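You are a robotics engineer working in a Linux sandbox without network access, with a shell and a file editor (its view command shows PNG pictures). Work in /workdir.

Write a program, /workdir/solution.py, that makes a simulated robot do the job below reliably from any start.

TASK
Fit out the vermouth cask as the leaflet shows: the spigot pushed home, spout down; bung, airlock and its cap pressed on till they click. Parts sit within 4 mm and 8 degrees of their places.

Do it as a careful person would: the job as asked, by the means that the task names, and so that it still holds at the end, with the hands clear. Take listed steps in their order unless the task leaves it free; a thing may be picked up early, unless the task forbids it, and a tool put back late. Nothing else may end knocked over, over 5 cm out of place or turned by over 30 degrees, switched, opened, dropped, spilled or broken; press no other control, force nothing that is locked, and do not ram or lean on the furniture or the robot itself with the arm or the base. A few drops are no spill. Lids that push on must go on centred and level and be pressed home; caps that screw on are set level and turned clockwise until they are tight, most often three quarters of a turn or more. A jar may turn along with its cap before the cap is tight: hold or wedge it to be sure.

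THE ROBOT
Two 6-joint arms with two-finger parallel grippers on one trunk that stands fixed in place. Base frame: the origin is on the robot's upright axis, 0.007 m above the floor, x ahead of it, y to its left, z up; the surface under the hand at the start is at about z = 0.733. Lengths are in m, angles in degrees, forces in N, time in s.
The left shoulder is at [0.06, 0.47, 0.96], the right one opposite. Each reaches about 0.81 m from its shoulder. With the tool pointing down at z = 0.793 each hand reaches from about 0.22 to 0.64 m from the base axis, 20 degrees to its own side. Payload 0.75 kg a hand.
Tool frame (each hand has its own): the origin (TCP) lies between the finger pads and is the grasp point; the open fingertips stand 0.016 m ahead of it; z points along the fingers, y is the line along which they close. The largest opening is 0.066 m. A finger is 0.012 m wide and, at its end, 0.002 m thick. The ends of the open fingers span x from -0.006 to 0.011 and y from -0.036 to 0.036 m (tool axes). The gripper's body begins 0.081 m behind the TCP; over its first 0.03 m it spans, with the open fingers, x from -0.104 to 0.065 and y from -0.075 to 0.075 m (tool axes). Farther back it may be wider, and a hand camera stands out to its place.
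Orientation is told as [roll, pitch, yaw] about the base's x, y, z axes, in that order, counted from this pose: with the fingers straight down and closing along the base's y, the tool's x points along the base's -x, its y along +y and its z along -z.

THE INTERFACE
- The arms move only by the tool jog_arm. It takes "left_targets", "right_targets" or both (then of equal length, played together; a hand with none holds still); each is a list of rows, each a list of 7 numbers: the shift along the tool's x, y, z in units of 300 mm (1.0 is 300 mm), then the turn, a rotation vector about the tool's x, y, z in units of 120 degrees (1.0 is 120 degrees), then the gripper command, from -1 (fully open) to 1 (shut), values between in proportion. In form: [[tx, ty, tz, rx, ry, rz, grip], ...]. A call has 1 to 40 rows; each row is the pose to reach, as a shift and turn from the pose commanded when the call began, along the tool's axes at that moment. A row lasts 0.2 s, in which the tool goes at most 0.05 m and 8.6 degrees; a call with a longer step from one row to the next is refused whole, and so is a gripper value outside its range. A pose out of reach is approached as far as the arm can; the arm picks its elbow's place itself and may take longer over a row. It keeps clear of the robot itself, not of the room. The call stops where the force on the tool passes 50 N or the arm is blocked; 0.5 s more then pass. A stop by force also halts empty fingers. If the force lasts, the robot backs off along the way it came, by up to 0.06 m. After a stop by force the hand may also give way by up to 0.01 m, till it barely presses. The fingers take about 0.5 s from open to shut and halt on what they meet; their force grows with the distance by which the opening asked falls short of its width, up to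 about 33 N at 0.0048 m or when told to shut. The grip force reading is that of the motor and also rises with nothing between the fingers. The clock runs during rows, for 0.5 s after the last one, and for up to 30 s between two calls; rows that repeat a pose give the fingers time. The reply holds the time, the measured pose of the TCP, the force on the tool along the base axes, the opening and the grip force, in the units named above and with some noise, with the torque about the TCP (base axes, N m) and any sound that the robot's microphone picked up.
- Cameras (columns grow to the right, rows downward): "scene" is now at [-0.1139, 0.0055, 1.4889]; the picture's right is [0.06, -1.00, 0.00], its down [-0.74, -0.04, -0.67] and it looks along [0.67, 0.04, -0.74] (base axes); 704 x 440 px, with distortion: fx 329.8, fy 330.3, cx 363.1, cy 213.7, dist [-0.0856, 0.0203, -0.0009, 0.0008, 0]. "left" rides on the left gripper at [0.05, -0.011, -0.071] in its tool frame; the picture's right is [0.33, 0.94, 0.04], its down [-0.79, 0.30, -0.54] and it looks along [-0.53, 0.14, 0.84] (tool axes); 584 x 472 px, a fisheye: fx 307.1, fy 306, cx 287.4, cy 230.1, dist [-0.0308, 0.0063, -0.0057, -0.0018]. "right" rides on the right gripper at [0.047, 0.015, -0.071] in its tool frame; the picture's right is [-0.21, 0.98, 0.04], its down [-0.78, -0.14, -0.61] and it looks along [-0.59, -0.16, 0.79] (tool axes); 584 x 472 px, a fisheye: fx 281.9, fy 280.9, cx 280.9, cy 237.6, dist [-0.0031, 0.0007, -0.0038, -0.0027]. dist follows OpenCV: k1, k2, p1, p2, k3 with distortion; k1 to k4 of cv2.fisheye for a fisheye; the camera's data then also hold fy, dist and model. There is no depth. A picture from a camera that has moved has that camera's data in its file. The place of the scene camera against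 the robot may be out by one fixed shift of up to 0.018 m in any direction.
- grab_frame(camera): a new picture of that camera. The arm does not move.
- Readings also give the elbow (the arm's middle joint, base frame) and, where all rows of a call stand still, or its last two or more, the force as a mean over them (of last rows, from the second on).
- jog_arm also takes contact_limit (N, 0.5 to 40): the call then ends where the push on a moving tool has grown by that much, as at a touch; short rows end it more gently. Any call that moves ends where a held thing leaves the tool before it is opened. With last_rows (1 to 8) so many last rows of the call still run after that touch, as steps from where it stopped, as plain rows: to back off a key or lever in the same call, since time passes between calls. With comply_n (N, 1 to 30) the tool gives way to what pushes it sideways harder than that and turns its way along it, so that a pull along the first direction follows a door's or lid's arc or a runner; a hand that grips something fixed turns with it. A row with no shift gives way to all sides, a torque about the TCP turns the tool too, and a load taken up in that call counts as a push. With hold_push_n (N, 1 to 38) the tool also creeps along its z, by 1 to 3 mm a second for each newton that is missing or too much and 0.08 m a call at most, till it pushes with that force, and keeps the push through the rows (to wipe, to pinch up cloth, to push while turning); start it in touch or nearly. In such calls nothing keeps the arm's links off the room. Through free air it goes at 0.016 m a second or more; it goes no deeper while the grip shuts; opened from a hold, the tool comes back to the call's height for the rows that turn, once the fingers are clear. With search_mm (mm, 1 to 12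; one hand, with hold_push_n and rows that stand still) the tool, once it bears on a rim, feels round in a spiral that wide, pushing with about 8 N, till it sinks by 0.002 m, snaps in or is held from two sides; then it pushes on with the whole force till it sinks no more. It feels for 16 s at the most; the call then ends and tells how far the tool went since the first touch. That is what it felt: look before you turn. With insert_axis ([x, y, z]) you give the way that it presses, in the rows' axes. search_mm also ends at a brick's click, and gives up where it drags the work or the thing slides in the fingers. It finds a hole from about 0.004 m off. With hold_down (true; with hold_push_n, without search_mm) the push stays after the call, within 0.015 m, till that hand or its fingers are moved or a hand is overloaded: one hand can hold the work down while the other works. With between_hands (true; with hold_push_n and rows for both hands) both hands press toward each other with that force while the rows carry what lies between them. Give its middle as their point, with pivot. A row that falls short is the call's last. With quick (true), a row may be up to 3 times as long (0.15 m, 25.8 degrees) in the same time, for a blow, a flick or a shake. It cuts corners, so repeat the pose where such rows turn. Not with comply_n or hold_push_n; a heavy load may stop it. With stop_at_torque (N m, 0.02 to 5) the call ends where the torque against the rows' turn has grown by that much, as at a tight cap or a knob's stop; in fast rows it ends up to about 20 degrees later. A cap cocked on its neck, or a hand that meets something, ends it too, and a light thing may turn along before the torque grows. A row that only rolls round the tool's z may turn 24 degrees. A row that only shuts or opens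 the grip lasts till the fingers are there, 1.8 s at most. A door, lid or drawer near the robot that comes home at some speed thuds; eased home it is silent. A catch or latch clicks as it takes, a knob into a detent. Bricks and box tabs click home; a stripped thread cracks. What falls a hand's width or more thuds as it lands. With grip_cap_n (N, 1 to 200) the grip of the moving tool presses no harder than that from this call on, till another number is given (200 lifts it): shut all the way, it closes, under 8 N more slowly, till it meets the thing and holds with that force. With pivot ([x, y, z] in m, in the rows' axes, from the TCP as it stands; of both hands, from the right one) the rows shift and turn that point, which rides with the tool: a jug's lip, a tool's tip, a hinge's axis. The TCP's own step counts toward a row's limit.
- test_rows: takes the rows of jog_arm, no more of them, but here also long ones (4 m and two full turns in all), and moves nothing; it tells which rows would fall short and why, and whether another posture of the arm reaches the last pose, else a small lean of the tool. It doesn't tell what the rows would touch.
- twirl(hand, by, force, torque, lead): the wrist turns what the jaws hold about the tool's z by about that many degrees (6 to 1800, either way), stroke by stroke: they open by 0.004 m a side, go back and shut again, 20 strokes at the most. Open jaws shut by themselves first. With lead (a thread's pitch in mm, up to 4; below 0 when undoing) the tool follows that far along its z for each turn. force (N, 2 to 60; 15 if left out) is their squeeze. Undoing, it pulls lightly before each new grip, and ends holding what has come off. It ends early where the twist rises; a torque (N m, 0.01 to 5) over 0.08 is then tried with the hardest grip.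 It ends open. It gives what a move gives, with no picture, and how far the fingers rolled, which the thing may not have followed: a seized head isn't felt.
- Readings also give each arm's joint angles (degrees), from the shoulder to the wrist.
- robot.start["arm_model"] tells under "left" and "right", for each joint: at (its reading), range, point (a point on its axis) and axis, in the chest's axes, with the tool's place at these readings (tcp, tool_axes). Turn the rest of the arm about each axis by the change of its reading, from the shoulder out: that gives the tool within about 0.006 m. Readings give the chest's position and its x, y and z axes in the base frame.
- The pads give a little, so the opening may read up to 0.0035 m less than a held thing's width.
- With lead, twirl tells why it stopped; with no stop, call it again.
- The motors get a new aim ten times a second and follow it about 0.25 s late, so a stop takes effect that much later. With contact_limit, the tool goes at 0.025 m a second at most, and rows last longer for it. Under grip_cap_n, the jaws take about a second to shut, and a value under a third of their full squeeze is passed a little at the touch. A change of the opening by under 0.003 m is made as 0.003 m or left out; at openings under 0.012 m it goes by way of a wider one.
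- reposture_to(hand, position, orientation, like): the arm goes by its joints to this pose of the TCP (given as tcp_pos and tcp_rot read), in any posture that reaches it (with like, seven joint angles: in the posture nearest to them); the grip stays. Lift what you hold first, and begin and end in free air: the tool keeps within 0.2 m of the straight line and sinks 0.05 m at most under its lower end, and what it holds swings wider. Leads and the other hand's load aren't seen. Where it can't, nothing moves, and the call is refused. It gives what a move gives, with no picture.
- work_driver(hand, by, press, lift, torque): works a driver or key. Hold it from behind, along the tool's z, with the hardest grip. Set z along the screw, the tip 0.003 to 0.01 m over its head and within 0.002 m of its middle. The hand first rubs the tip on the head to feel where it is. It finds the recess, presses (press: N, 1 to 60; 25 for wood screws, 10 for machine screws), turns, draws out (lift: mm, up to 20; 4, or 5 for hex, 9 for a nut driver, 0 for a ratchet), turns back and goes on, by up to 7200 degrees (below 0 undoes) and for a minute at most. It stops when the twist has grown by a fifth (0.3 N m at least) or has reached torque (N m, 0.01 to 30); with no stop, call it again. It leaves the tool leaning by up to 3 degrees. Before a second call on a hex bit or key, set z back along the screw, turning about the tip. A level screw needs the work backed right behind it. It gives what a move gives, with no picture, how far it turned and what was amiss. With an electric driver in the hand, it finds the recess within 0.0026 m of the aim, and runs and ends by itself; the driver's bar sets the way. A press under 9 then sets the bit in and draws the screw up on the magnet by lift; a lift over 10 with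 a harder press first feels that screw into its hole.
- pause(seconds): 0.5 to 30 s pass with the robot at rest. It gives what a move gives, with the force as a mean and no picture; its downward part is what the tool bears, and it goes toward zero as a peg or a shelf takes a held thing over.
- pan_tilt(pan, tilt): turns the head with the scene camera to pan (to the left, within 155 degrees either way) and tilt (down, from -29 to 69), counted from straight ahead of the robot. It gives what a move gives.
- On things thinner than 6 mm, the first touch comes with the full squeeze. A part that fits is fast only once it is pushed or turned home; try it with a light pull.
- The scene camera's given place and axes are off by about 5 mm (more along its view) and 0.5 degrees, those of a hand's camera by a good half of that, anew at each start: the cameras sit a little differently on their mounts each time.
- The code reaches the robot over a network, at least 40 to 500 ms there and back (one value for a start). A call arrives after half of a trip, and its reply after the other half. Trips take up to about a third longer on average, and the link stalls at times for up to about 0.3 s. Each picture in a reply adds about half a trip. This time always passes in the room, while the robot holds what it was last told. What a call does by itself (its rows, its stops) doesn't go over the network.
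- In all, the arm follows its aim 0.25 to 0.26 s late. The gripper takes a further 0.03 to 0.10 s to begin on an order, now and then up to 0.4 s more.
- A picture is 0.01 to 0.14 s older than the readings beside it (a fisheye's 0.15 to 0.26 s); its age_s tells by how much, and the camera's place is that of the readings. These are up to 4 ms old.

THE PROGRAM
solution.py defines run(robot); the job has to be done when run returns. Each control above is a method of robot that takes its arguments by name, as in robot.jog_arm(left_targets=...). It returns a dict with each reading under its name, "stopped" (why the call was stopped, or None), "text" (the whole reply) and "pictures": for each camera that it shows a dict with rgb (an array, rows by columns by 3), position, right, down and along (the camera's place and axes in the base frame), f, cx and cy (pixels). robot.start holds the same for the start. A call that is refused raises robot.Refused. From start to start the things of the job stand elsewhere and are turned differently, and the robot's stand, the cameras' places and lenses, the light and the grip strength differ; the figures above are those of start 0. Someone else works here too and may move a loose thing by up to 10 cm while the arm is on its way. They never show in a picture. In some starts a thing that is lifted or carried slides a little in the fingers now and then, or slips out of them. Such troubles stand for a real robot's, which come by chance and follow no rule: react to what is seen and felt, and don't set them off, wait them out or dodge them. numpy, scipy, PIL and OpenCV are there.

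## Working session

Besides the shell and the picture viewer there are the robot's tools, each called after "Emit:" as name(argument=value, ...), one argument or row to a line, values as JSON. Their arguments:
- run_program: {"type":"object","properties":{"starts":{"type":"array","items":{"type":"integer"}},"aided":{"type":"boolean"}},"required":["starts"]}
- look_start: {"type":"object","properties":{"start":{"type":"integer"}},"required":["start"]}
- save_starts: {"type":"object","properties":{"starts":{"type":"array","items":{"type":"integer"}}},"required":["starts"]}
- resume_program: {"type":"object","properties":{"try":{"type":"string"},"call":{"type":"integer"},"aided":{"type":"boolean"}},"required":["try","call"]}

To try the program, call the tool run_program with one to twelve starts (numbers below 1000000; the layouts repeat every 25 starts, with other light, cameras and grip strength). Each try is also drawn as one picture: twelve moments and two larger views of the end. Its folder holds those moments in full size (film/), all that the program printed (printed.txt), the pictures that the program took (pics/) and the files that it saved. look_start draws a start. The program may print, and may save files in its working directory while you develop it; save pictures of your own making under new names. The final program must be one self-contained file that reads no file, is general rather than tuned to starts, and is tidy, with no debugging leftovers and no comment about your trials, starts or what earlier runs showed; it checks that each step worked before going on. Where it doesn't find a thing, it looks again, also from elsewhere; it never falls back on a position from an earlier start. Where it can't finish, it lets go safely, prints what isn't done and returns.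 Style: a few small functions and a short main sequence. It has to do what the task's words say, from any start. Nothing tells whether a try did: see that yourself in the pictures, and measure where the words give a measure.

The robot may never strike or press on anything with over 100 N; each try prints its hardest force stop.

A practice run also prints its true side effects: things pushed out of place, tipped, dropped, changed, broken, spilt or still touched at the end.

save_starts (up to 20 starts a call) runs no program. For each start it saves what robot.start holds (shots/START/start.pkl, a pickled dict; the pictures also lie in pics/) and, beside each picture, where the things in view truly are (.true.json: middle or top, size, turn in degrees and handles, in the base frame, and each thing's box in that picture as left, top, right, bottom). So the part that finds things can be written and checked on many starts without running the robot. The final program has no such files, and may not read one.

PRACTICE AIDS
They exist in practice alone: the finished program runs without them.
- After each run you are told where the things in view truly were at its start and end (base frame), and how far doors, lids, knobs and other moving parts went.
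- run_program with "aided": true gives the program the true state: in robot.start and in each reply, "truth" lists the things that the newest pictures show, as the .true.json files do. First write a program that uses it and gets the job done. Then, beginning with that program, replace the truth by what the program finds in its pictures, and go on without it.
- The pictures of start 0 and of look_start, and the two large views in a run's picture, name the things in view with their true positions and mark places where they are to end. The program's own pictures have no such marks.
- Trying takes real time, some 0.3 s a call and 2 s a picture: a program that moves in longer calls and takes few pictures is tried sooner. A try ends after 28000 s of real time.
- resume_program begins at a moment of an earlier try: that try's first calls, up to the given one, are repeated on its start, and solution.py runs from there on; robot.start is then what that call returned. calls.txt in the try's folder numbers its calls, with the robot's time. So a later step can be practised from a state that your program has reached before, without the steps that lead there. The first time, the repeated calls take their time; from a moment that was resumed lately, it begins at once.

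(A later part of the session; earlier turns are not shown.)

```bash
cd /workdir; ls; ls dev src; wc -l src/*.py
```

```text
dev
pics
runs
shots
solution.py
src
start0
dev:
__pycache__
a1.py
a2.py
a3.py
a4.py
a5.py
a6.py
a7.py
a8.py
b1.py
b2.py
b3.py
b4.py
b5.py
b6.py
b7.py
b8.py
b9.py
ba.py
build.sh
c1.py
c2.py
c3.py
c4.py
c5.py
c6.py
c7.py
c8.py
closeup_run.py
col.pkl
d1.py
dims.py
e.py
ed.py
exp.py
exp2.py
exp_brace.py
h.py
ins.py
k1.py
l.sh
lag.npy
lagfit.py
layouts.pkl
layouts.py
lib.py
m0.jpg
m1.jpg
m2.jpg
m3.jpg
mock.py
mont.py
p.py
plot.py
q1.py
q2.py
q3.py
q4.py
q5.py
q6.py
q7.py
q8.py
sc.py
st.py
stage1.pkl
stage2.pkl
stage3.pkl
stage3_old.pkl
t.py
tab.py
tail.py
tight.py
tr.py
truths.pkl
truths.py
v.jpg
v2.jpg
w.py
why.py
x.py

src:
10_geometry.py
20_shapes.py
25_parts.py
30_arm.py
40_vision.py
45_calibration.py
50_finding.py
60_planning.py
70_scene.py
80_skills.py
   78 src/10_geometry.py
  134 src/20_shapes.py
   41 src/25_parts.py
  205 src/30_arm.py
  131 src/40_vision.py
  110 src/45_calibration.py
  156 src/50_finding.py
  196 src/60_planning.py
  167 src/70_scene.py
  207 src/80_skills.py
 1425 total
```

```bash
cd /workdir; cat src/10_geometry.py src/20_shapes.py src/25_parts.py src/30_arm.py
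```

```text
"""Fit out the vermouth cask: drip cup, spigot, handle, bung, airlock, float and cap.

The hand cameras survey the table, which also calibrates both arms. Each part is then
found by its outline, carried (by way of the table where it must change hands or grip),
fitted and checked by sight. Lengths are in mm, angles in radians, forces in N; poses
are 4 x 4 matrices in the base frame unless their name says otherwise.
"""
from contextlib import suppress
from copy import copy
from dataclasses import dataclass, replace
from itertools import combinations, product

import cv2
import numpy as np
from numpy.linalg import inv, norm
from scipy import ndimage, sparse
from scipy.spatial import ConvexHull
from scipy.spatial.transform import Rotation

DEG = np.pi / 180
X, Y, Z = np.eye(3)
DICE = np.random.default_rng(0)


class Setback(Exception):
    """A step did not come out as planned."""


# ---------------------------------------------------------------------------- geometry

def pose(shift=(0, 0, 0), turn=(0, 0, 0)):
    """Rigid transforms from shifts and rotation vectors."""
    shift, turn = np.broadcast_arrays(np.asarray(shift, float), np.asarray(turn, float))
    out = np.tile(np.eye(4), shift.shape[:-1] + (1, 1))
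    matrices = Rotation.from_rotvec(turn.reshape(-1, 3).copy()).as_matrix()
    out[..., :3, :3] = matrices.reshape(turn.shape + (3,))
    out[..., :3, 3] = shift
    return out


def spin(axis, angles):
    return pose(turn=np.multiply.outer(angles, axis))


def nudge(six):
    return pose(six[..., :3], six[..., 3:])


def twist(transform):
    """The shift and rotation vector of transforms, as six numbers each."""
    shift = transform[..., :3, 3]
    turn = Rotation.from_matrix(transform[..., :3, :3].reshape(-1, 3, 3)).as_rotvec()
    return np.concatenate([shift, turn.reshape(shift.shape)], -1)


def apply(transform, points):
    """Every one of the points under every one of the transforms."""
    points = np.asarray(points, float)
    if points.ndim == 1:
        return transform[..., :3, :3] @ points + transform[..., :3, 3]
    return points @ np.swapaxes(transform[..., :3, :3], -1, -2) + transform[..., None, :3, 3]


def unit(vectors):
    return vectors / (norm(vectors, axis=-1, keepdims=True) + 1e-12)


def skew(vectors):
    return np.cross(np.eye(3), vectors[..., None, :])


def glide(start, end, step):
    """Poses along the straight way from start to end, at most step apart."""
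    way = twist(inv(start) @ end)
    count = int(max(norm(way[:3]), 150 * norm(way[3:])) / step) + 1
    return start @ nudge(np.linspace(0, way, count + 1)[1:])


# ------------------------------------------------------------------------------ shapes

def lathe(*profile, axis=Z, at=(0, 0, 0)):
    """Corners of a convex turned solid, from (radius, height) pairs."""
    around = apply(spin(axis, np.arange(24) * 15 * DEG), np.roll(axis, 1))
    return np.concatenate([radius * around + height * axis for radius, height in profile]) + at


def box(*spans):
    return np.array(list(product(*spans)), float)


def rounded(corners, radius):
    """A box with its edges rounded off."""
    ball = apply(spin(Z, np.arange(15, 360, 30) * DEG), apply(spin(Y, np.arange(15, 180, 30) * DEG), 1.035 * Z)).reshape(-1, 3)
    return corners.mean(0) + np.sign(ball) * (np.ptp(corners, axis=0) / 2 - radius) + radius * ball


class Shape:
    """A union of convex solids, which looks alike in so many turns about its z axis.

    Solids given as clear do not hide what lies behind them."""

    def __init__(self, *solids, clear=(), turns=1):
        self.turns, self.alike = turns, spin(Z, np.arange(turns) * 2 * np.pi / turns)
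        self.corners = np.concatenate([*solids, *clear])
        self.middle = (self.corners.min(0) + self.corners.max(0)) / 2
        self.radius = norm(self.corners - self.middle, axis=1).max()
        self.solids, edges = [], []
        for corners in (*solids, *clear):
            hull, middle = ConvexHull(corners), corners.mean(0)
            radius = norm(corners - middle, axis=1).max()
            self.solids.append((middle, radius, np.unique(hull.equations.round(4), axis=0)))
            for face, corner in np.argwhere(hull.neighbors > np.arange(len(hull.neighbors))[:, None]):
                normals = hull.equations[[face, hull.neighbors[face, corner]], :3]
                start, end = corners[np.delete(hull.simplices[face], corner)]
                if normals[0] @ normals[1] < .9999:
                    count = int(norm(end - start) / np.clip(radius / 9, 3, 8)) + 1
                    edges += [(start + (end - start) * (k + .5) / count, unit(end - start), *normals)
                              for k in range(count)]
        self.opaque, self.edges = self.solids[:len(solids)], np.swapaxes(edges, 0, 1)
        points = DICE.uniform(self.corners.min(0), self.corners.max(0), (int(60 * self.radius), 3))
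        self.inside = points[Thing('', self, np.eye(4)).distance(points) < 0]


@dataclass(eq=False)
class Thing:
    name: str
    shape: Shape
    pose: np.ndarray
    scale: float = 1

    def place(self, points):
        return apply(self.pose, np.asarray(points) * self.scale)

    def local(self, points):
        return apply(inv(self.pose), points) / self.scale

    @property
    def middle(self):
        return self.place(self.shape.middle)

    def distance(self, points, far=60):
        """How far points lie outside the thing, up to far."""
        points = self.local(points)
        out = np.full(points.shape[:-1], float(far))
        close = norm(points - self.shape.middle, axis=-1) < self.shape.radius + far
        points, gaps = points[close], out[close]
        for middle, radius, planes in self.shape.solids:
            near = norm(points - middle, axis=1) - radius < gaps
            gaps[near] = np.minimum(gaps[near], (planes[:, :3] @ points[near].T + planes[:, 3:]).max(0) * self.scale)
        out[close] = gaps
        return out

    def hides(self, eye, points, margin):
        """Which of the points the thing, grown by margin, hides from the eye."""
        eye = self.local(eye)
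        rays, hidden = self.local(points) - eye, np.zeros(len(points), bool)
        directions = unit(rays)
        for middle, radius, planes in self.shape.opaque:
            near = ~hidden & (norm(middle - eye) ** 2 - (directions @ (middle - eye)) ** 2 < (radius + margin) ** 2)
            if near.any():
                rate = planes[:, :3] @ rays[near].T + 1e-9
                share = (margin - planes[:, :3] @ eye - planes[:, 3])[:, None] / rate
                hidden[near] = np.where(rate < 0, share, 0).max(0) < np.where(rate > 0, share, 1).min(0)
        return hidden

    def outline(self, eye):
        """Points and directions of the edges that show from the eye."""
        points, along, first, second = self.shape.edges
        to_eye = unit(self.local(eye) - points)
        facing = np.sort([(first * to_eye).sum(1), (second * to_eye).sum(1)], axis=0)
        shown = (facing[1] > 0) & ((facing[0] < 0) | ((first * second).sum(1) < .85))
        shown[shown] = ~self.hides(eye, self.place(points[shown]), -.15)
        return self.place(points[shown]), along[shown] @ self.pose[:3, :3].T


def staves(*profile):
    return lathe(*profile, axis=X, at=110.7 * Z)


def disc(radius, height, **place):
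    return lathe((radius, height - .1), (radius, height), **place)


ROUND = 360
HOOPS = [(71.4, 34.9), (70, 48.1), (65.4, 75.9), (61.7, 92.8)]
BOARD = box((-184.8, 84.6), (-59.7, 59.7), (.5, 10))
CASK = Shape(staves((71.4, -34.9), (72.1, 0), (71.4, 34.9)),
             *[staves(*np.multiply(HOOPS[k:k + 2], (1, end))) for k in range(3) for end in (1, -1)],
             *[box((54.2 * end, 69.6 * end), (-55, 55), (10, 62)) for end in (1, -1)],
             BOARD, lathe((19.1, 175), (19.1, 195)),
             clear=[disc(13.8, 195.1), disc(25, 15.8, at=-150 * X), disc(29, 15.5, at=-150 * X)])
BLOCK = Shape(box((-85, 85), (-40, 40), (0, 22)), turns=2)
REST = Shape(box((-60, 60), (-25, 25), (0, 7.3)),
             *[box(x, y, (7.3, top)) for x in ((-15.8, -8.2), (36.3, 43.9))
               for y, top in (((-20, 20), 31.2), ((-20, -11), 40.3), ((11, 20), 40.3))])
LEAFLET = Shape(np.r_[box((-212, 212), (0, 1), [4]), box((-212, 212), (153, 154), [268])],
                box((-212, 212), (1, 120), (0, 3)))
CUP = Shape(lathe((21.4, 0), (26, 26)), turns=ROUND)
SPIGOT = Shape(lathe((8.3, 0), (9.3, 25.4)), lathe((12.4, 25.4), (12.4, 33.4)), lathe((9.5, 33.4), (9.5, 80)),
               lathe((13.5, -10.6), (13.5, 14.2), axis=X, at=83.4 * Z), lathe((6.5, -10), (5, -29.6), axis=X, at=83.4 * Z),
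               clear=[disc(6.8, 14.3, axis=X, at=83.4 * Z)])
HANDLE = Shape(lathe((5.1, 0), (5.1, 17.3)), lathe((8.8, 17.3), (8.8, 22.2)),
               rounded(box((-4.1, 4.1), (-16.8, 16.8), (22.5, 39.5)), 2.4), turns=2)
BUNG = Shape(lathe((11, 0), (12.2, 12)), lathe((17, 12), (17, 26)), clear=[disc(6, 26.1)], turns=ROUND)
AIRLOCK = Shape(lathe((3.8, 0), (3.8, 16.5)), lathe((3.8, 15.5), (19, 23.5), (19, 66)), turns=ROUND)
FLOAT = Shape(lathe((12.5, 0), (12.5, 31.5), (4.4, 36.5)), lathe((4.4, 35.5), (4.4, 51.2)), turns=ROUND)
CAP = Shape(lathe((22.4, 0), (22.4, 10)), lathe((15.8, 10), (15.8, 25.4)), turns=ROUND)
PLATFORM = Thing('platform', Shape(box((-300, 178), (-620, 620), (0, 838))), np.eye(4))
UNSEEN = Thing('unseen', Shape(box((180, 1e3), (-1e3, 1e3), (0, 980)), box((560, 1e3), (-1e3, 1e3), (0, 1040))), np.eye(4))
TABLE = Shape(box((0, 1e3), (-1e3, 1e3), (-50, 0)))


@dataclass
class Part:
    """What a part looks like, and where and how it is fitted to its host."""
    shape: Shape
    colour: str
    host: str
    seat: np.ndarray        # its pose in the host's frame
    depth: float            # how far it goes in, along its own -z
    snaps: bool = False
    stands: bool = True


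PARTS = {  # in the leaflet's order
    'cup': Part(CUP, 'red', 'cask', pose((-150, 0, 12)), 6),
    'spigot': Part(SPIGOT, 'wood', 'cask', pose((-67.2, 0, 79.6), -90 * DEG * Y), 25.5, stands=False),
    'handle': Part(HANDLE, 'dark', 'spigot', pose((-3.1, 0, 83.4), 90 * DEG * Y), 17.5),
    'bung': Part(BUNG, 'red', 'cask', pose(184.5 * Z), 10.5, snaps=True),
    'airlock': Part(AIRLOCK, 'clear', 'bung', pose(9.6 * Z), 16.5, snaps=True, stands=False),
    'float': Part(FLOAT, 'yellow', 'airlock', pose(25.5 * Z), 41),
    'cap': Part(CAP, 'blue', 'airlock', pose(59 * Z), 7, snaps=True),
}
AROUND = np.arange(0, 360, 15) * DEG
ALONG_X, ALONG_Y = AROUND[6::12], AROUND[::12]
HOLDS = {  # heights at which a thing may be pinched, with its thickness there and the ways the jaws may close
    'cask': [(191.5, 38.2, ALONG_X)],
    'cup': [(18, 51, AROUND)],
    'spigot': [(50, 19, AROUND), (58, 19, AROUND)],
    'handle': [(33, 8.2, ALONG_Y), (31, 33.6, ALONG_X)],
    'bung': [(20, 34, AROUND), (22.5, 34, AROUND)],
    'airlock': [(38, 38, AROUND), (52, 38, AROUND)],
    'float': [(49, 9, AROUND), (24, 25, AROUND)],
    'cap': [(19, 31.6, AROUND), (22, 31.6, AROUND)],
}


def nearest_alike(place, thing):
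    """Of the poses in which a thing at this place looks the same, the one nearest to its own."""
    turn, step = inv(place) @ thing.pose, 2 * np.pi / thing.shape.turns
    return place @ spin(Z, step * round(np.arctan2(turn[1, 0] - turn[0, 1], turn[0, 0] + turn[1, 1]) / step))


# -------------------------------------------------------------------------------- arms

JOINT_AXES = np.array([Z, Y, Y, Z, Y, Z])
LINKS = np.array([0 * Z, 0 * Z, 59.55 * X + 300 * Z, 300 * Z, 0 * Z, 199.7 * Z])
JOINT_RANGE = np.array([[-172, -100, 22, -172, -101, -172], [172, 68, 174, 172, 122, 172]]) * DEG
STIFFNESS = np.array([43, 265, 227, 78, 50, 10.4]) * 1e3
WEIGHTS = [(1, (40, 0, 204), 8), (2, (0, 0, 188), 7), (5, (-10, 0, -130), 9)]
FINGERS_DOWN = spin(Y, np.pi)
OPEN = 66
FINGER = np.r_[box((-2, 7.5), (0, 2), [16.5]), box((-20, 22.5), [4], [-32]), box((-20, 21), [27.5], [-37]),
               box((-23, 29), (5, 26.5), [-70])]
FINGERS = {side: Shape(FINGER * [1, side, 1]) for side in (1, -1)}


def chain(base, joints):
    """The frame after each joint; the last one is the tool's."""
    frames = [base]
    for index, (link, axis) in enumerate(zip(LINKS, JOINT_AXES)):
        frames.append(frames[-1] @ pose(link, joints[..., index, None] * axis))
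    return frames[1:]


class Arm:
    """One arm, in its true joint angles: the readings plus the calibrated offsets."""

    def __init__(self, robot, side):
        self.robot, self.side = robot, side
        self.sign = 1 if side == 'left' else -1
        self.shoulder = np.array([60, 470 * self.sign, 960.])
        self.errors, self.heading, self.grip = np.zeros((3, 6)), np.zeros(6), OPEN
        self.load, self.grasp, self.heard_click = None, None, False
        self.read(robot.start)
        self.stated_mount = inv(self.stated) @ camera_pose(robot.start['pictures'][side])
        self.reset_aim()

    def tool_at(self, joints):
        return chain(self.base, joints)[-1]

    def stated_at(self, readings):
        return chain(pose(self.shoulder), readings)[-1]

    def postures(self, tool):
        """Both elbow-up joint solutions for tool poses; NaN where out of reach."""
        upper, lower, hand = norm(LINKS[[2, 3, 5]], axis=1)
        crank = np.arctan2(LINKS[2, 0], LINKS[2, 2])
        tool = inv(self.base) @ tool
        x, y, z = np.moveaxis(apply(tool, -hand * Z), -1, 0)
        cosine = (x * x + y * y + z * z - upper ** 2 - lower ** 2) / (2 * upper * lower)
        bend, waist = np.arccos(np.clip(cosine, -1, 1)), np.arctan2(y, x)
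        lean = np.arctan2(np.hypot(x, y), z) - np.arctan2(lower * np.sin(bend), upper + lower * cosine)
        wrist = spin(Y, -lean - bend) @ spin(Z, -waist) @ tool
        both = np.array([np.stack([waist, lean - crank, bend + crank,
                                   np.arctan2(flip * wrist[..., 1, 2], flip * wrist[..., 0, 2]),
                                   flip * np.arccos(np.clip(wrist[..., 2, 2], -1, 1)),
                                   np.arctan2(flip * wrist[..., 2, 1], -flip * wrist[..., 2, 0])], -1)
                         for flip in (1, -1)])
        return np.where(np.abs(cosine)[..., None] < 1, both, np.nan)

    def solve(self, tools):
        """Joint angles along a run of tool poses that begins near the present posture."""
        path = [self.joints]
        for options in np.swapaxes(self.postures(np.asarray(tools)), 0, 1):
            if np.isnan(options).any():
                raise Setback('the way is out of reach')
            path.append(options[norm(options - path[-1], axis=1).argmin()])
        return np.array(path[1:])

    def torques(self, joints, link, point, force):
        """The joint torques of a force that acts at a point of a link."""
        frames = np.array(chain(self.base, joints))
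        axes = np.einsum('nij,nj->ni', frames[:, :3, :3], JOINT_AXES)
        levers = apply(frames[link], point) - frames[:, :3, 3]
        return np.cross(axes, levers) @ force * (np.arange(6) <= link)

    def lag(self, joints):
        """How far the aim must lead each joint against weight and friction."""
        load = sum(self.torques(joints, link, point, -weight * Z) for link, point, weight in WEIGHTS) / 1e3
        friction = np.array([.15, .4, .38, .15, .2, .15]) + np.array([0, .1, 0, 0, 0, 0]) * np.abs(load)
        sag = np.array([0, .14, 0, 0, 0, 0]) + np.array([0, .16, .085, .7, .5, 0]) * load
        return (self.heading * friction - sag) * DEG

    @property
    def joints(self):
        return self.reading + self.offset

    @property
    def tool(self):
        return self.tool_at(self.joints)

    @property
    def mount(self):
        return self.stated_mount @ nudge(self.errors[2])

    @property
    def base(self):
        return pose(self.shoulder) @ nudge(self.errors[0])

    @property
    def offset(self):
        return self.errors[1]

    def ask(self, control, **arguments):
        try:
            reply = getattr(self.robot, control)(**arguments)
        except self.robot.Refused as reason:
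            raise Setback(reason) from None
        self.heard_click |= any(line.startswith('heard') and ('snap' in line or 'click' in line)
                                for line in reply['text'].splitlines())
        return reply

    def read(self, reply):
        turn = Rotation.from_euler('xyz', reply[self.side + '_tcp_rot'], degrees=True).as_rotvec()
        self.stated = pose(np.array(reply[self.side + '_tcp_pos']) * 1e3, turn) @ FINGERS_DOWN
        angles = np.array(reply[self.side + '_joint angles']) * DEG
        angles[::2] *= -self.sign
        self.reading = self.sharpen(np.delete(angles, 2), self.stated)
        self.width = reply[self.side + '_gripper_width'] * 1e3
        if self.load:
            self.load.pose = self.tool @ self.grasp

    def sharpen(self, joints, tool):
        """Refine rounded joint readings by the finer reading of the tool's pose."""
        here, scale = inv(self.stated_at(joints)), np.repeat([1, 1 / DEG], 3)
        slope = twist(here @ self.stated_at(joints + 1e-5 * np.eye(6))) * scale * 1e5
        return joints + np.linalg.solve(slope @ slope.T + np.eye(6) / DEG ** 2, slope @ (twist(here @ tool) * scale))

    def reset_aim(self):
        """Hold the present posture by an absolute command, so that the commanded pose is known."""
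        self.heading = np.zeros(6)
        aim = self.aim_for(self.joints)
        tool, like = self.stated_at(aim), np.insert(aim, 2, 0) / DEG
        like[::2] *= -self.sign
        turn = Rotation.from_matrix((tool @ FINGERS_DOWN)[:3, :3]).as_euler('xyz', degrees=True)
        self.read(self.ask('reposture_to', hand=self.side, position=(tool[:3, 3] / 1e3).tolist(),
                           orientation=turn.tolist(), like=like.tolist()))
        self.aim = aim

    def aim_for(self, joints, force=0 * Z, point=0 * Z):
        """The command that holds a posture while a point of the tool pushes with a force."""
        return joints - self.offset + self.lag(joints) + self.torques(joints, 5, point, force) / STIFFNESS

    def follow(self, path):
        """Move through joint postures."""
        aims, self.goal = [self.aim], self.joints
        for joints in path:
            self.heading = np.clip(self.heading + (joints - self.goal) / (.15 * DEG), -1, 1)
            aims += self.steps(aims[-1], self.aim_for(joints))
            self.goal = joints
        self.play(aims[1:])
        if norm((self.tool - self.tool_at(self.goal))[:3, 3]) > 25:
            self.reset_aim()
            raise Setback(f'the {self.side} arm fell short')

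    def steps(self, start, end):
        """Aims from start to end, close enough together to be rows."""
        for count in range(1, 200):
            aims = np.linspace(start, end, count + 1)
            tools = self.stated_at(aims)
            way = twist(inv(tools[:-1]) @ tools[1:])
            if norm(way[:, :3], axis=1).max() < 40 and norm(way[:, 3:], axis=1).max() < 8 * DEG \
                    and np.abs(end - start).max() < 10 * DEG * count:
                return list(aims[1:])

    def play(self, aims):
        """Send the arm through these aims, and let it come to rest."""
        aims = np.array(aims + aims[-1:] * 2)
        for batch in np.array_split(aims, len(aims) // 22 + 1):
            rows = twist(inv(self.stated_at(self.aim)) @ self.stated_at(batch)) / np.repeat([300, 120 * DEG], 3)
            rows = np.c_[rows, np.full(len(rows), 1 - 2 * self.grip / OPEN)]
            reply = self.ask('jog_arm', **{self.side + '_targets': rows.tolist()})
            self.read(reply)
            self.aim = self.reading if reply['stopped'] else batch[-1]
            if reply['stopped']:
                self.reset_aim()
                raise Setback(reply['stopped'])

    def line(self, tool, step=15):
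        self.follow(self.solve(glide(self.tool, tool, step)))

    def settle(self, tool, within=1.5):
        """Go straight to a pose, and correct until the readings agree with it."""
        self.line(tool, 10)
        for _ in range(3):
            if norm(twist(inv(tool) @ self.tool) * np.repeat([1, 40], 3)) < within:
                break
            self.line(tool)

    def push(self, force, point=0 * Z):
        """Bear with a force on whatever keeps this point of the tool from its last goal."""
        self.heading = np.zeros(6)
        self.play(self.steps(self.aim, self.aim_for(self.goal, force, point)))

    def set_grip(self, width):
        self.grip = min(width, OPEN)
        self.play([self.aim])

    def look(self):
        return View(self, self.ask('grab_frame', camera=self.side)['pictures'][self.side])


def camera_pose(picture):
    axes = np.array([picture['right'], picture['down'], picture['along']]).T
    return pose(np.array(picture['position']) * 1e3, Rotation.from_matrix(axes).as_rotvec())
```

```bash
cd /workdir; cat src/40_vision.py src/45_calibration.py src/50_finding.py
```

```text
# ------------------------------------------------------------------------------ vision

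class View:
    """A picture from a hand camera."""

    def __init__(self, arm, picture):
        self.arm, self.picture, self.stated = arm, picture, camera_pose(picture)
        self.reading, self.width = arm.reading, arm.width
        self.locate()

    def camera_for(self, errors):
        """Where the camera was, given errors of the arm's base, its joints and the camera's mount."""
        base, joints, mount = np.moveaxis(errors, -2, 0)
        tool = chain(pose(self.arm.shoulder) @ nudge(base), self.reading + joints)[-1]
        return tool @ inv(self.arm.stated_at(self.reading)) @ self.stated @ nudge(mount)

    def locate(self):
        """Work out from the arm's calibration where the camera and the fingers were."""
        self.camera = self.camera_for(self.arm.errors)
        self.eye, self.tool = self.camera[:3, 3], self.camera @ inv(self.arm.mount)
        self.screens = [Thing('finger', shape, self.tool @ pose(side * self.width / 2 * Y))
                        for side, shape in FINGERS.items()]

    def bend(self, angles):
        return np.polyval([*self.picture['dist'][::-1], 1], np.minimum(angles ** 2, 1.7))

    def project(self, points):
        x, y, z = np.moveaxis(apply(inv(self.camera), points), -1, 0)
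        off_axis, lens = np.hypot(x, y) + 1e-9, self.picture
        angles = np.arctan2(off_axis, z)
        stretch = angles * self.bend(angles) / off_axis
        return np.stack([lens['cx'] + lens['f'] * stretch * x, lens['cy'] + lens['fy'] * stretch * y], -1)

    def rays(self, pixels):
        """Directions, in the camera's axes, in which pixels look."""
        lens = self.picture
        flat = (pixels - [lens['cx'], lens['cy']]) / [lens['f'], lens['fy']]
        angles = bent = norm(flat, axis=1, keepdims=True)
        for _ in range(10):
            angles = bent / self.bend(angles)
        return np.c_[np.sin(angles) * unit(flat), np.cos(angles)]

    def sees(self, points, screens=(), margin=1.5):
        """Which points are in the picture, and behind neither the fingers nor the screens."""
        half = np.array(self.picture['rgb'].shape[1::-1]) / 2
        spread = np.abs(self.project(points) - half)
        seen = (spread < half - 4).all(1) & (norm(spread, axis=1) < .82 * norm(half))
        for thing in (*self.screens, *screens):
            seen[seen] = ~thing.hides(self.eye, points[seen], margin)
        return seen


def sample(image, pixels):
    """Values of an image at a two-dimensional array of pixels."""
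    return cv2.remap(image, pixels.astype(np.float32), None, cv2.INTER_LINEAR, borderMode=cv2.BORDER_REPLICATE)


SCAN = np.arange(-16, 17)
WIDE, ROUGH, FINE = [(4, 8), (3, 6), (2, 6)], [(1.2, 8), (.9, 5)], [(.5, 3), (0, 2)]


def scan_edges(thing, view, screens, axes, grain=0):
    """Contrast across the thing's expected edges, and how these move with its pose and scale."""
    points, along = thing.outline(view.eye)
    seen = view.sees(points, [other for other in screens if other.name not in (thing.name, 'table')])
    if seen.sum() < 8:
        return np.zeros((0, len(SCAN))), np.zeros((0, 7))
    points, along = points[seen], along[seen]
    pixels = view.project(points)
    slope = (view.project(points[:, None] + .1 * np.eye(3)) - pixels[:, None]) * 10
    stride = max(1, grain * view.picture['f'] / norm(points - view.eye, axis=1).mean())
    tangent = stride * unit(np.einsum('ni,nij->nj', along, slope))
    normal = tangent[:, ::-1] * [1, -1]
    line = pixels[:, None] + SCAN[:, None] * normal[:, None]
    image = cv2.GaussianBlur(view.picture['rgb'], (0, 0), .5 * stride - .4).astype(np.float32)
    strip = np.array([sample(image, line + aside * tangent[:, None]) for aside in (-1.5, 0, 1.5)])
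    across = norm(np.gradient(strip.mean(0), axis=1), axis=2)
    aslant = norm(strip[2] - strip[0], axis=2) / 3
    contrast = across ** 3 / (across ** 2 + (2 * aslant) ** 2 + 1e-3) / (3 + .03 * strip.mean((0, 2, 3))[:, None])
    push, lever = np.einsum('nij,nj->ni', slope, normal) / stride ** 2, points - axes[:3, 3]
    return contrast, np.c_[push @ axes[:3, :3], np.cross(lever, push) @ axes[:3, :3], ((points - thing.pose[:3, 3]) * push).sum(1)]


def pick_edges(contrast, expected, window):
    """Place (in pixels) and weight of the likeliest edge on each scan line."""
    before, here, after = contrast[:, :-2], contrast[:, 1:-1], contrast[:, 2:]
    places = SCAN[1:-1] + np.clip((after - before) / (4 * here - 2 * (before + after) + 1e-6), -.5, .5)
    likely = here ** 2 / (1 + here ** 2) * (here >= np.maximum(before, after))
    likely = likely / (1 + ((places.T - expected).T / window) ** 2) ** 2
    best = np.arange(len(here)), (likely * here ** .25).argmax(1)
    return places[best], likely[best]


def fit(thing, views, screens, freedom, axes=None, passes=ROUGH + FINE):
    """Move a thing onto the edges in the views; returns the share of its outline that is met.

    freedom is how far it may be off: shifts and turns (degrees) in the given axes, then scale."""
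    axes = pose(thing.pose[:3, 3]) if axes is None else axes
    doubt = np.resize([*freedom, 0], 7) * [1, 1, 1, DEG, DEG, DEG, 1] + 1e-7
    total = np.zeros(7)
    for grain, window in passes:
        contrast, slope = map(np.concatenate, zip(*[scan_edges(thing, view, screens, axes, grain) for view in views]))
        step = np.zeros(7)
        for _ in range(4):
            places, weights = pick_edges(contrast, slope @ step, window)
            weighted = slope.T * weights / (3 * window ** 2)
            step = np.linalg.solve(weighted @ slope + np.diag(doubt ** -2), weighted @ places - total / doubt ** 2)
        total += step
        thing.pose = axes @ nudge(step[:6]) @ inv(axes) @ thing.pose
        thing.scale *= 1 + step[6]
    return weights.sum() / (len(weights) + 12)


def search(thing, views, screens, freedom, axes=None, tries=10):
    """Fit a thing from its expected pose and from others around that; returns the best share met, and its pose."""
    axes = pose(thing.middle) if axes is None else axes
    doubt, options = np.multiply(freedom, [1, 1, 1, DEG, DEG, DEG]) + 1e-7, []
    for index in range(tries):
        option = replace(thing, pose=axes @ nudge(DICE.normal(0, doubt) * (index > 1)) @ inv(axes) @ thing.pose)
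        met = fit(option, views, screens, freedom, axes, ROUGH + FINE if index else FINE * 2)
        option.pose = nearest_alike(option.pose, thing)
        surprise = norm(twist(inv(axes) @ option.pose @ inv(thing.pose) @ axes) / (doubt + 1e-3))
        options.append((met - .015 * surprise, met, option.pose))
    return max(options, key=lambda option: option[0])[1:]


def unless_clearly(usual, unusual):
    """The result of the usual search, unless that of the other is clearly better."""
    return usual if usual[0] > .85 * unusual[0] else unusual


# ------------------------------------------------------------------------- calibration

ARM_DOUBT = np.repeat([3, .3 * DEG, .5 * DEG, 3 * DEG, 3, .4 * DEG], 3)


def landmarks(view):
    """Camera rays and descriptors of the picture's distinctive spots."""
    grey = cv2.cvtColor(view.picture['rgb'], cv2.COLOR_RGB2GRAY)
    spots, marks = cv2.SIFT_create(1500, contrastThreshold=.015).detectAndCompute(grey, None)
    rays = view.rays(np.array([spot.pt for spot in spots]) - .25)
    seen = view.sees(apply(view.camera, 300 * rays), margin=2.5)
    return rays[seen], np.sqrt(marks / marks.sum(1, keepdims=True))[seen]


def pair_up(views, spots, tolerance):
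    """Indices of the spots that look alike in two views and whose rays about meet."""
    ours, theirs = (rays @ view.camera[:3, :3].T for view, (rays, _) in zip(views, spots))
    baseline = unit(views[1].eye - views[0].eye)
    parallax = np.arccos(theirs @ baseline) - np.arccos(ours @ baseline)[:, None]
    meeting = (np.abs(unit(np.cross(baseline, ours)) @ theirs.T) < tolerance) & (-tolerance < parallax) & (parallax < 1)
    alike = spots[0][1] @ spots[1][1].T * meeting
    second, best = np.partition(alike, -2, axis=1)[:, -2:].T
    partner = alike.argmax(1)
    good = np.flatnonzero((best >= alike.max(0)[partner]) & (1 - best < np.minimum(.08, .5 * (1 - second))))
    return np.c_[good, partner[good]]


def track(views, tolerance):
    """Sightings of the spots that several views share: view number, spot number and ray."""
    spots = [landmarks(view) for view in views]
    starts = np.cumsum([0] + [len(rays) for rays, _ in spots])
    links = np.concatenate([pair_up((views[a], views[b]), (spots[a], spots[b]), tolerance) + starts[[a, b]]
                            for a, b in combinations(range(len(views)), 2)])
    graph = sparse.coo_matrix((np.ones(len(links)), links.T), shape=(starts[-1],) * 2)
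    labels = sparse.csgraph.connected_components(graph, directed=False)[1]
    kept = np.bincount(labels)[labels] > 1
    return (np.repeat(np.arange(len(views)), np.diff(starts))[kept], np.unique(labels[kept], return_inverse=True)[1],
            np.concatenate([rays for rays, _ in spots])[kept])


def blocks(matrices, columns):
    return sparse.bsr_matrix((matrices, columns, np.arange(len(columns) + 1))).tocsr()


def triangulate(views, sightings, window):
    """For each sighting: the eye, the ray, the way from the eye to the spot, and a weight."""
    seer, spot, rays = sightings
    cameras = np.array([view.camera for view in views])[seer]
    eyes, rays = cameras[:, :3, 3], np.einsum('nij,nj->ni', cameras[:, :3, :3], rays)
    across = np.eye(3) - rays[:, :, None] * rays[:, None]
    weights, ranges = np.ones(len(rays)), np.full(len(rays), 1500.)
    for _ in range(4):
        pull = (across + 1e-6 * np.eye(3)) * ((weights / ranges) ** 2)[:, None, None]
        firmness, moment = np.zeros((spot.max() + 1, 3, 3)), np.zeros((spot.max() + 1, 3, 1))
        np.add.at(firmness, spot, pull)
        np.add.at(moment, spot, pull @ (eyes + rays * ranges[:, None])[..., None])
        ways = np.linalg.solve(firmness, moment)[spot, :, 0] - eyes
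        ranges = norm(ways, axis=1)
        misses = norm(unit(ways) - rays, axis=1)
        used, weights = weights, 1 / (1 + (misses / window) ** 2 + (120 / ranges) ** 6)
    return eyes, rays, ways, used


def sighting_equations(views, sightings, slopes, window):
    """Normal equations, in the arms' errors, for making the rays to each spot meet."""
    eyes, rays, ways, weights = triangulate(views, sightings, window)
    (seer, spot, _), ranges, used = sightings, norm(ways, axis=1), 2 * weights / window
    lean = (np.eye(3) - unit(ways)[:, :, None] * unit(ways)[:, None]) * (used / ranges)[:, None, None]
    by_camera = np.concatenate([-lean, lean @ skew(eyes) + skew(rays) * used[:, None, None]], 2)
    by_error = (by_camera @ slopes[seer]).reshape(3 * len(rays), -1)
    by_error = np.c_[by_error, ((rays - unit(ways)) * used[:, None]).ravel()]
    firmness = np.tile(1e-9 * np.eye(3), (spot.max() + 1, 1, 1))
    np.add.at(firmness, spot, lean @ lean)
    shared = blocks(lean, spot).T @ by_error
    return by_error.T @ by_error - shared.T @ (blocks(inv(firmness), np.arange(len(firmness))) @ shared)


def edge_equations(views, thing, screens, slopes, window):
    """Normal equations, in the arms' errors, for meeting the edges of a thing that stands level."""
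    system = np.diag(np.r_[np.array([50, 50, 50, 1e-6, 1e-6, .1, .1]) ** -2, np.zeros(slopes.shape[2] + 1)])
    for view, slope in zip(views, slopes):
        contrast, by_thing = scan_edges(thing, view, screens, np.eye(4))
        places, weights = pick_edges(contrast, 0, window)
        rows = np.c_[by_thing, -by_thing[:, :6] @ slope, places]
        system += rows.T * weights @ rows / 2
    return system[7:, 7:] - system[7:, :7] @ np.linalg.solve(system[:7, :7], system[:7, 7:])


def calibrate(arms, views, windows, things=()):
    """Find the arms' errors from spots in the room and the edges of known things; returns the spots."""
    sightings, count = track(views, 2 * windows[0]), len(ARM_DOUBT)
    for window in windows:
        slopes = np.zeros((len(views), 6, 2 * count))
        for view, slope in zip(views, slopes):
            varied = view.camera_for(view.arm.errors + 1e-6 * np.eye(count).reshape(count, -1, 6))
            slope[:, arms.index(view.arm) * count + np.arange(count)] = twist(varied @ inv(view.camera)).T * 1e6
        system = sighting_equations(views, sightings, slopes, window)
        system += sum(edge_equations(views, thing, things, slopes, 600 * window) for thing in things)
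        errors, trust = np.ravel([arm.errors for arm in arms]), np.tile(ARM_DOUBT, 2) ** -2
        step = np.linalg.solve(system[:-1, :-1] + np.diag(trust), system[:-1, -1] - trust * errors)
        for arm, change in zip(arms, step.reshape(2, -1, 6)):
            arm.errors += change
        for view in views:
            view.locate()
        for thing in things:
            fit(thing, views, things, (5, 5, 5, 0, 0, 1, .01), passes=FINE[:1])
    eyes, _, ways, weights = triangulate(views, sightings, window)
    return (eyes + ways)[weights > .8]


# ----------------------------------------------------------------------- finding things

CELL, LEVELS, CORNER = 3, 19, np.array([130, -580, 0])
PLAN = CORNER + CELL * np.moveaxis(np.mgrid[:222, :414, :1], 0, -1)[:, :, 0]
COLOURS = {  # red less green, green less blue, and red, as shares of the table's grey: means, then spreads
    'table': ((0, 0, 1), (.015, .02, .12)),
    'shade': ((.02, .03, .7), (.025, .035, .2)),
    'wood': ((.16, .23, 1.25), (.07, .1, .22)),
    'dark': ((.14, .09, .5), (.045, .06, .22)),
    'red': ((.47, .19, 1.05), (.15, .12, .3)),
    'yellow': ((.16, .55, 1.15), (.08, .18, .25)),
    'blue': ((-.26, -.36, .43), (.1, .13, .25)),
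    'clear': ((-.09, .01, 1.05), (.035, .045, .18)),
}


def commonest(pixels):
    pixels = DICE.choice(pixels, 500)
    traits = np.log(pixels) @ [[1, 0, .1], [-1, 1, 0], [0, -1, 0]]
    alike = norm(traits[:, None] - traits, axis=2) < .03
    return np.median(pixels[alike[alike.sum(1).argmax()]], axis=0)


def colour_shares(plan):
    """For each pixel of a picture scaled to the table's grey, the likelihood of each colour, and of any but grey."""
    traits = plan @ np.float32([[1, 0, 1], [-1, 1, 0], [0, -1, 0]])
    odds = np.stack([(1 + (((traits - mean) / spread) ** 2).sum(-1) / 8) ** -5.5 / spread.prod()
                     for mean, spread in np.float32(list(COLOURS.values()))], -1)
    return np.dstack([odds, odds[..., 2:].sum(-1)]) / odds.sum(-1, keepdims=True)


class Chart:
    """How well the views agree on each colour, for the cells of the space just above the table."""

    def __init__(self, views, level, screens):
        self.corner = CORNER + level * Z
        sums = np.zeros((LEVELS, *PLAN.shape[:2], len(COLOURS) + 2), np.float32)
        for view in views:
            coarse = PLAN[1::3, 1::3] + level * Z
            seen = view.sees(coarse.reshape(-1, 3), screens, 2).reshape(coarse.shape[:2]).repeat(3, 0).repeat(3, 1)
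            plan = sample(view.picture['rgb'], view.project(PLAN + level * Z)) + np.float32(3)
            core = seen & (np.abs(PLAN - [400, 60, 0]) < [190, 370, 1]).all(-1)
            if core.sum() < 2000:
                continue
            votes = np.log(.06 + colour_shares(plan / commonest(plan[core])))
            votes = np.dstack([votes, np.ones_like(plan[..., 0])]) * seen[..., None]
            row, column, height = (view.eye - self.corner) / CELL
            for index in range(LEVELS):
                towards_eye = cv2.getRotationMatrix2D((column, row), 0, 1 - index / height)
                sums[index] += cv2.warpAffine(votes, towards_eye, PLAN.shape[1::-1])
        self.cells = {colour: np.exp((sums[..., index] - .8) / (sums[..., -1] + .3)).transpose(1, 2, 0)
                      for index, colour in enumerate([*COLOURS, 'any'])}

    def at(self, colour, points):
        index = np.clip(np.rint((points - self.corner) / CELL).astype(int), 0, np.array(self.cells[colour].shape) - 1)
        return self.cells[colour][tuple(np.moveaxis(index, -1, 0))]

    def erase(self, thing):
        near = norm((PLAN - thing.middle)[..., :2], axis=-1) < 1.1 * thing.shape.radius + 10
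        outside = thing.distance(PLAN[near][:, None] + np.outer(self.corner[2] + CELL * np.arange(LEVELS), Z), 5) > 4
        for cells in self.cells.values():
            cells[near] *= outside

    def guesses(self, thing, cells, stance, count):
        """The poses in which the thing, in this stance, best fills a blob in the cells."""
        inside, reach = apply(stance, thing.shape.inside * thing.scale) / CELL, int(thing.shape.radius * thing.scale / CELL) + 4
        flat = cells @ np.histogram(inside[:, 2], np.arange(LEVELS + 1) - .5, density=True)[0].astype(np.float32)
        turns, fills = spin(Z, np.linspace(0, 2 * np.pi, 2 * reach, endpoint=False)), []
        for turn in turns:
            body = np.histogram2d(*apply(turn, inside).T[:2], np.arange(-reach, reach + 2) - .5)[0]
            ring = ndimage.maximum_filter(body > 0, 7) ^ ndimage.binary_dilation(body)
            fills.append(cv2.filter2D(flat, -1, body / body.sum() - ring / ring.sum()))
        fills, found = np.array(fills), []
        for _ in range(count):
            turn, row, column = np.unravel_index(fills.argmax(), fills.shape)
            near = norm(PLAN - PLAN[row, column], axis=2) < thing.shape.radius
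            for way in (turn, turn - reach):
                place = PLAN[near][fills[way, near].argmax()] + self.corner * Z
                found.append(pose(place) @ turns[way] @ stance)
            fills[:, near] = -1
        return found


def stances(thing, slack=.01):
    """Poses that lay a thing over the origin, on each of the faces on which it can rest."""
    alike, found = thing.shape.alike, []
    corners = (thing.shape.corners - thing.shape.inside.mean(0) * [len(alike) == 1, 0, 1]) * thing.scale
    normals, offsets = np.hsplit(ConvexHull(corners).equations, [3])
    stable = (normals @ (-normals * offsets).T + offsets).max(0) < slack
    for down in normals[stable][np.argsort(-offsets[stable, 0])]:
        if all((apply(alike, -down) @ other[2, :3]).max() < .94 for other in found):
            turn = pose(turn=Rotation.align_vectors([-Z, X], [down, (3, 2, 1)], [1, 1e-6])[0].as_rotvec())
            laid = apply(turn, thing.shape.corners * thing.scale)
            found.append(pose(-laid.min(0) - np.ptp(laid, axis=0) * [.5, .5, 0]) @ turn)
    return found


def best_views(thing, views, screens, count=5):
    """The views that show most of a thing, and largest."""
    points = thing.place(thing.shape.corners[::max(1, len(thing.shape.corners) // 12)])
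    return sorted(views, key=lambda view: -view.sees(points, screens).mean() / norm(view.eye - thing.middle))[:count]


def find_leaflet(spots, views, cask):
    """The leaflet is the leaning plane that holds most of the landmarks."""
    level = cask.pose[2, 3]
    spots = spots[(np.abs(spots - [650, 100, level + 150]) < [400, 700, 140]).all(1) & (cask.distance(spots) > 10)]
    turns = pose(level * Z) @ spin(Z, np.arange(-180, 0) * DEG)
    across, back, up = np.moveaxis(apply(inv(turns), spots), -1, 0)
    feet = back - up * np.tan(30 * DEG)
    counts = np.array([np.histogram(row, np.arange(0, 1200, 8))[0] for row in feet])
    turn, foot = np.unravel_index(counts.argmax(), counts.shape)
    middle = np.percentile(across[turn, feet[turn] // 8 == foot], [2, 98]).mean()
    options = [Thing('leaflet', LEAFLET, turns[turn] @ pose((middle + aside, 8 * foot + 6, 0))) for aside in (-40, 0, 40)]
    return max(options, key=lambda leaflet: fit(leaflet, views, [cask], (50, 50, 0, 0, 0, 2, .1), passes=WIDE + ROUGH + FINE))


def find_cask(views):
    """The cask is found by the brown patch of its board on the table, and then by its outline."""
    board, chart = Thing('board', Shape(BOARD), np.eye(4)), Chart(views, 740, [PLATFORM])
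    brown = chart.cells['dark'] + chart.cells['red'] > chart.cells['table'] + chart.cells['shade'] + .05
    grey = np.cumsum(chart.cells['table'][..., 1:2] > .3, axis=1)
    guesses = chart.guesses(board, brown & (0 < grey) & (grey < grey[:, -1:]), pose(-board.middle * X), 3)
    options = [Thing('cask', CASK, guess) for guess in guesses]
    scores = [fit(cask, views, [PLATFORM], (20, 20, 10, 0, 0, 10, .06), passes=WIDE + ROUGH + FINE) for cask in options]
    if max(scores) < .5:
        raise Setback('the cask was not found')
    return options[np.argmax(scores)]


def search_lying(thing, views, screens, level, freedom):
    """Search for a thing on the table, where it mostly lies flat but may lean on something."""
    leaning = search(thing, views, screens, freedom)
    flat = replace(thing, pose=leaning[1])
    ups = np.concatenate([apply(flat.shape.alike, stance[2, :3]) for stance in stances(flat)]) @ flat.pose[:3, :3].T
    flat.pose = pose(flat.middle, np.cross(ups[ups[:, 2].argmax()], Z)) @ pose(-flat.middle) @ flat.pose
    flat.pose[2, 3] += level - flat.place(flat.shape.corners)[:, 2].min()
    return unless_clearly(search(flat, views, screens, (3, 3, 1, 0, 0, 3), tries=6), leaning)


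def find(thing, colour, chart, views, screens):
    """Search for a thing wherever colour and outline speak most for it."""
    tilt = 6 * (thing.name in PARTS)
    guesses = [guess for stance, hue in product(stances(thing, 1), (colour, 'any'))
               for guess in chart.guesses(thing, chart.cells[hue], stance, 5)]

    def likelihood(option):
        met = fit(option, best_views(option, views, screens), screens, (5, 5, 2.5, tilt, tilt, 15), pose(option.middle))
        inside = option.place(thing.shape.inside)
        free = np.all([other.distance(inside, 1) > -2 for other in screens], axis=0).mean()
        return met * free * chart.at(colour, inside).mean() ** .3

    best = max((replace(thing, pose=guess) for guess in guesses), key=likelihood)
    return search_lying(best, best_views(best, views, screens), screens, chart.corner[2], (3, 3, 2, tilt, tilt, 6))
```

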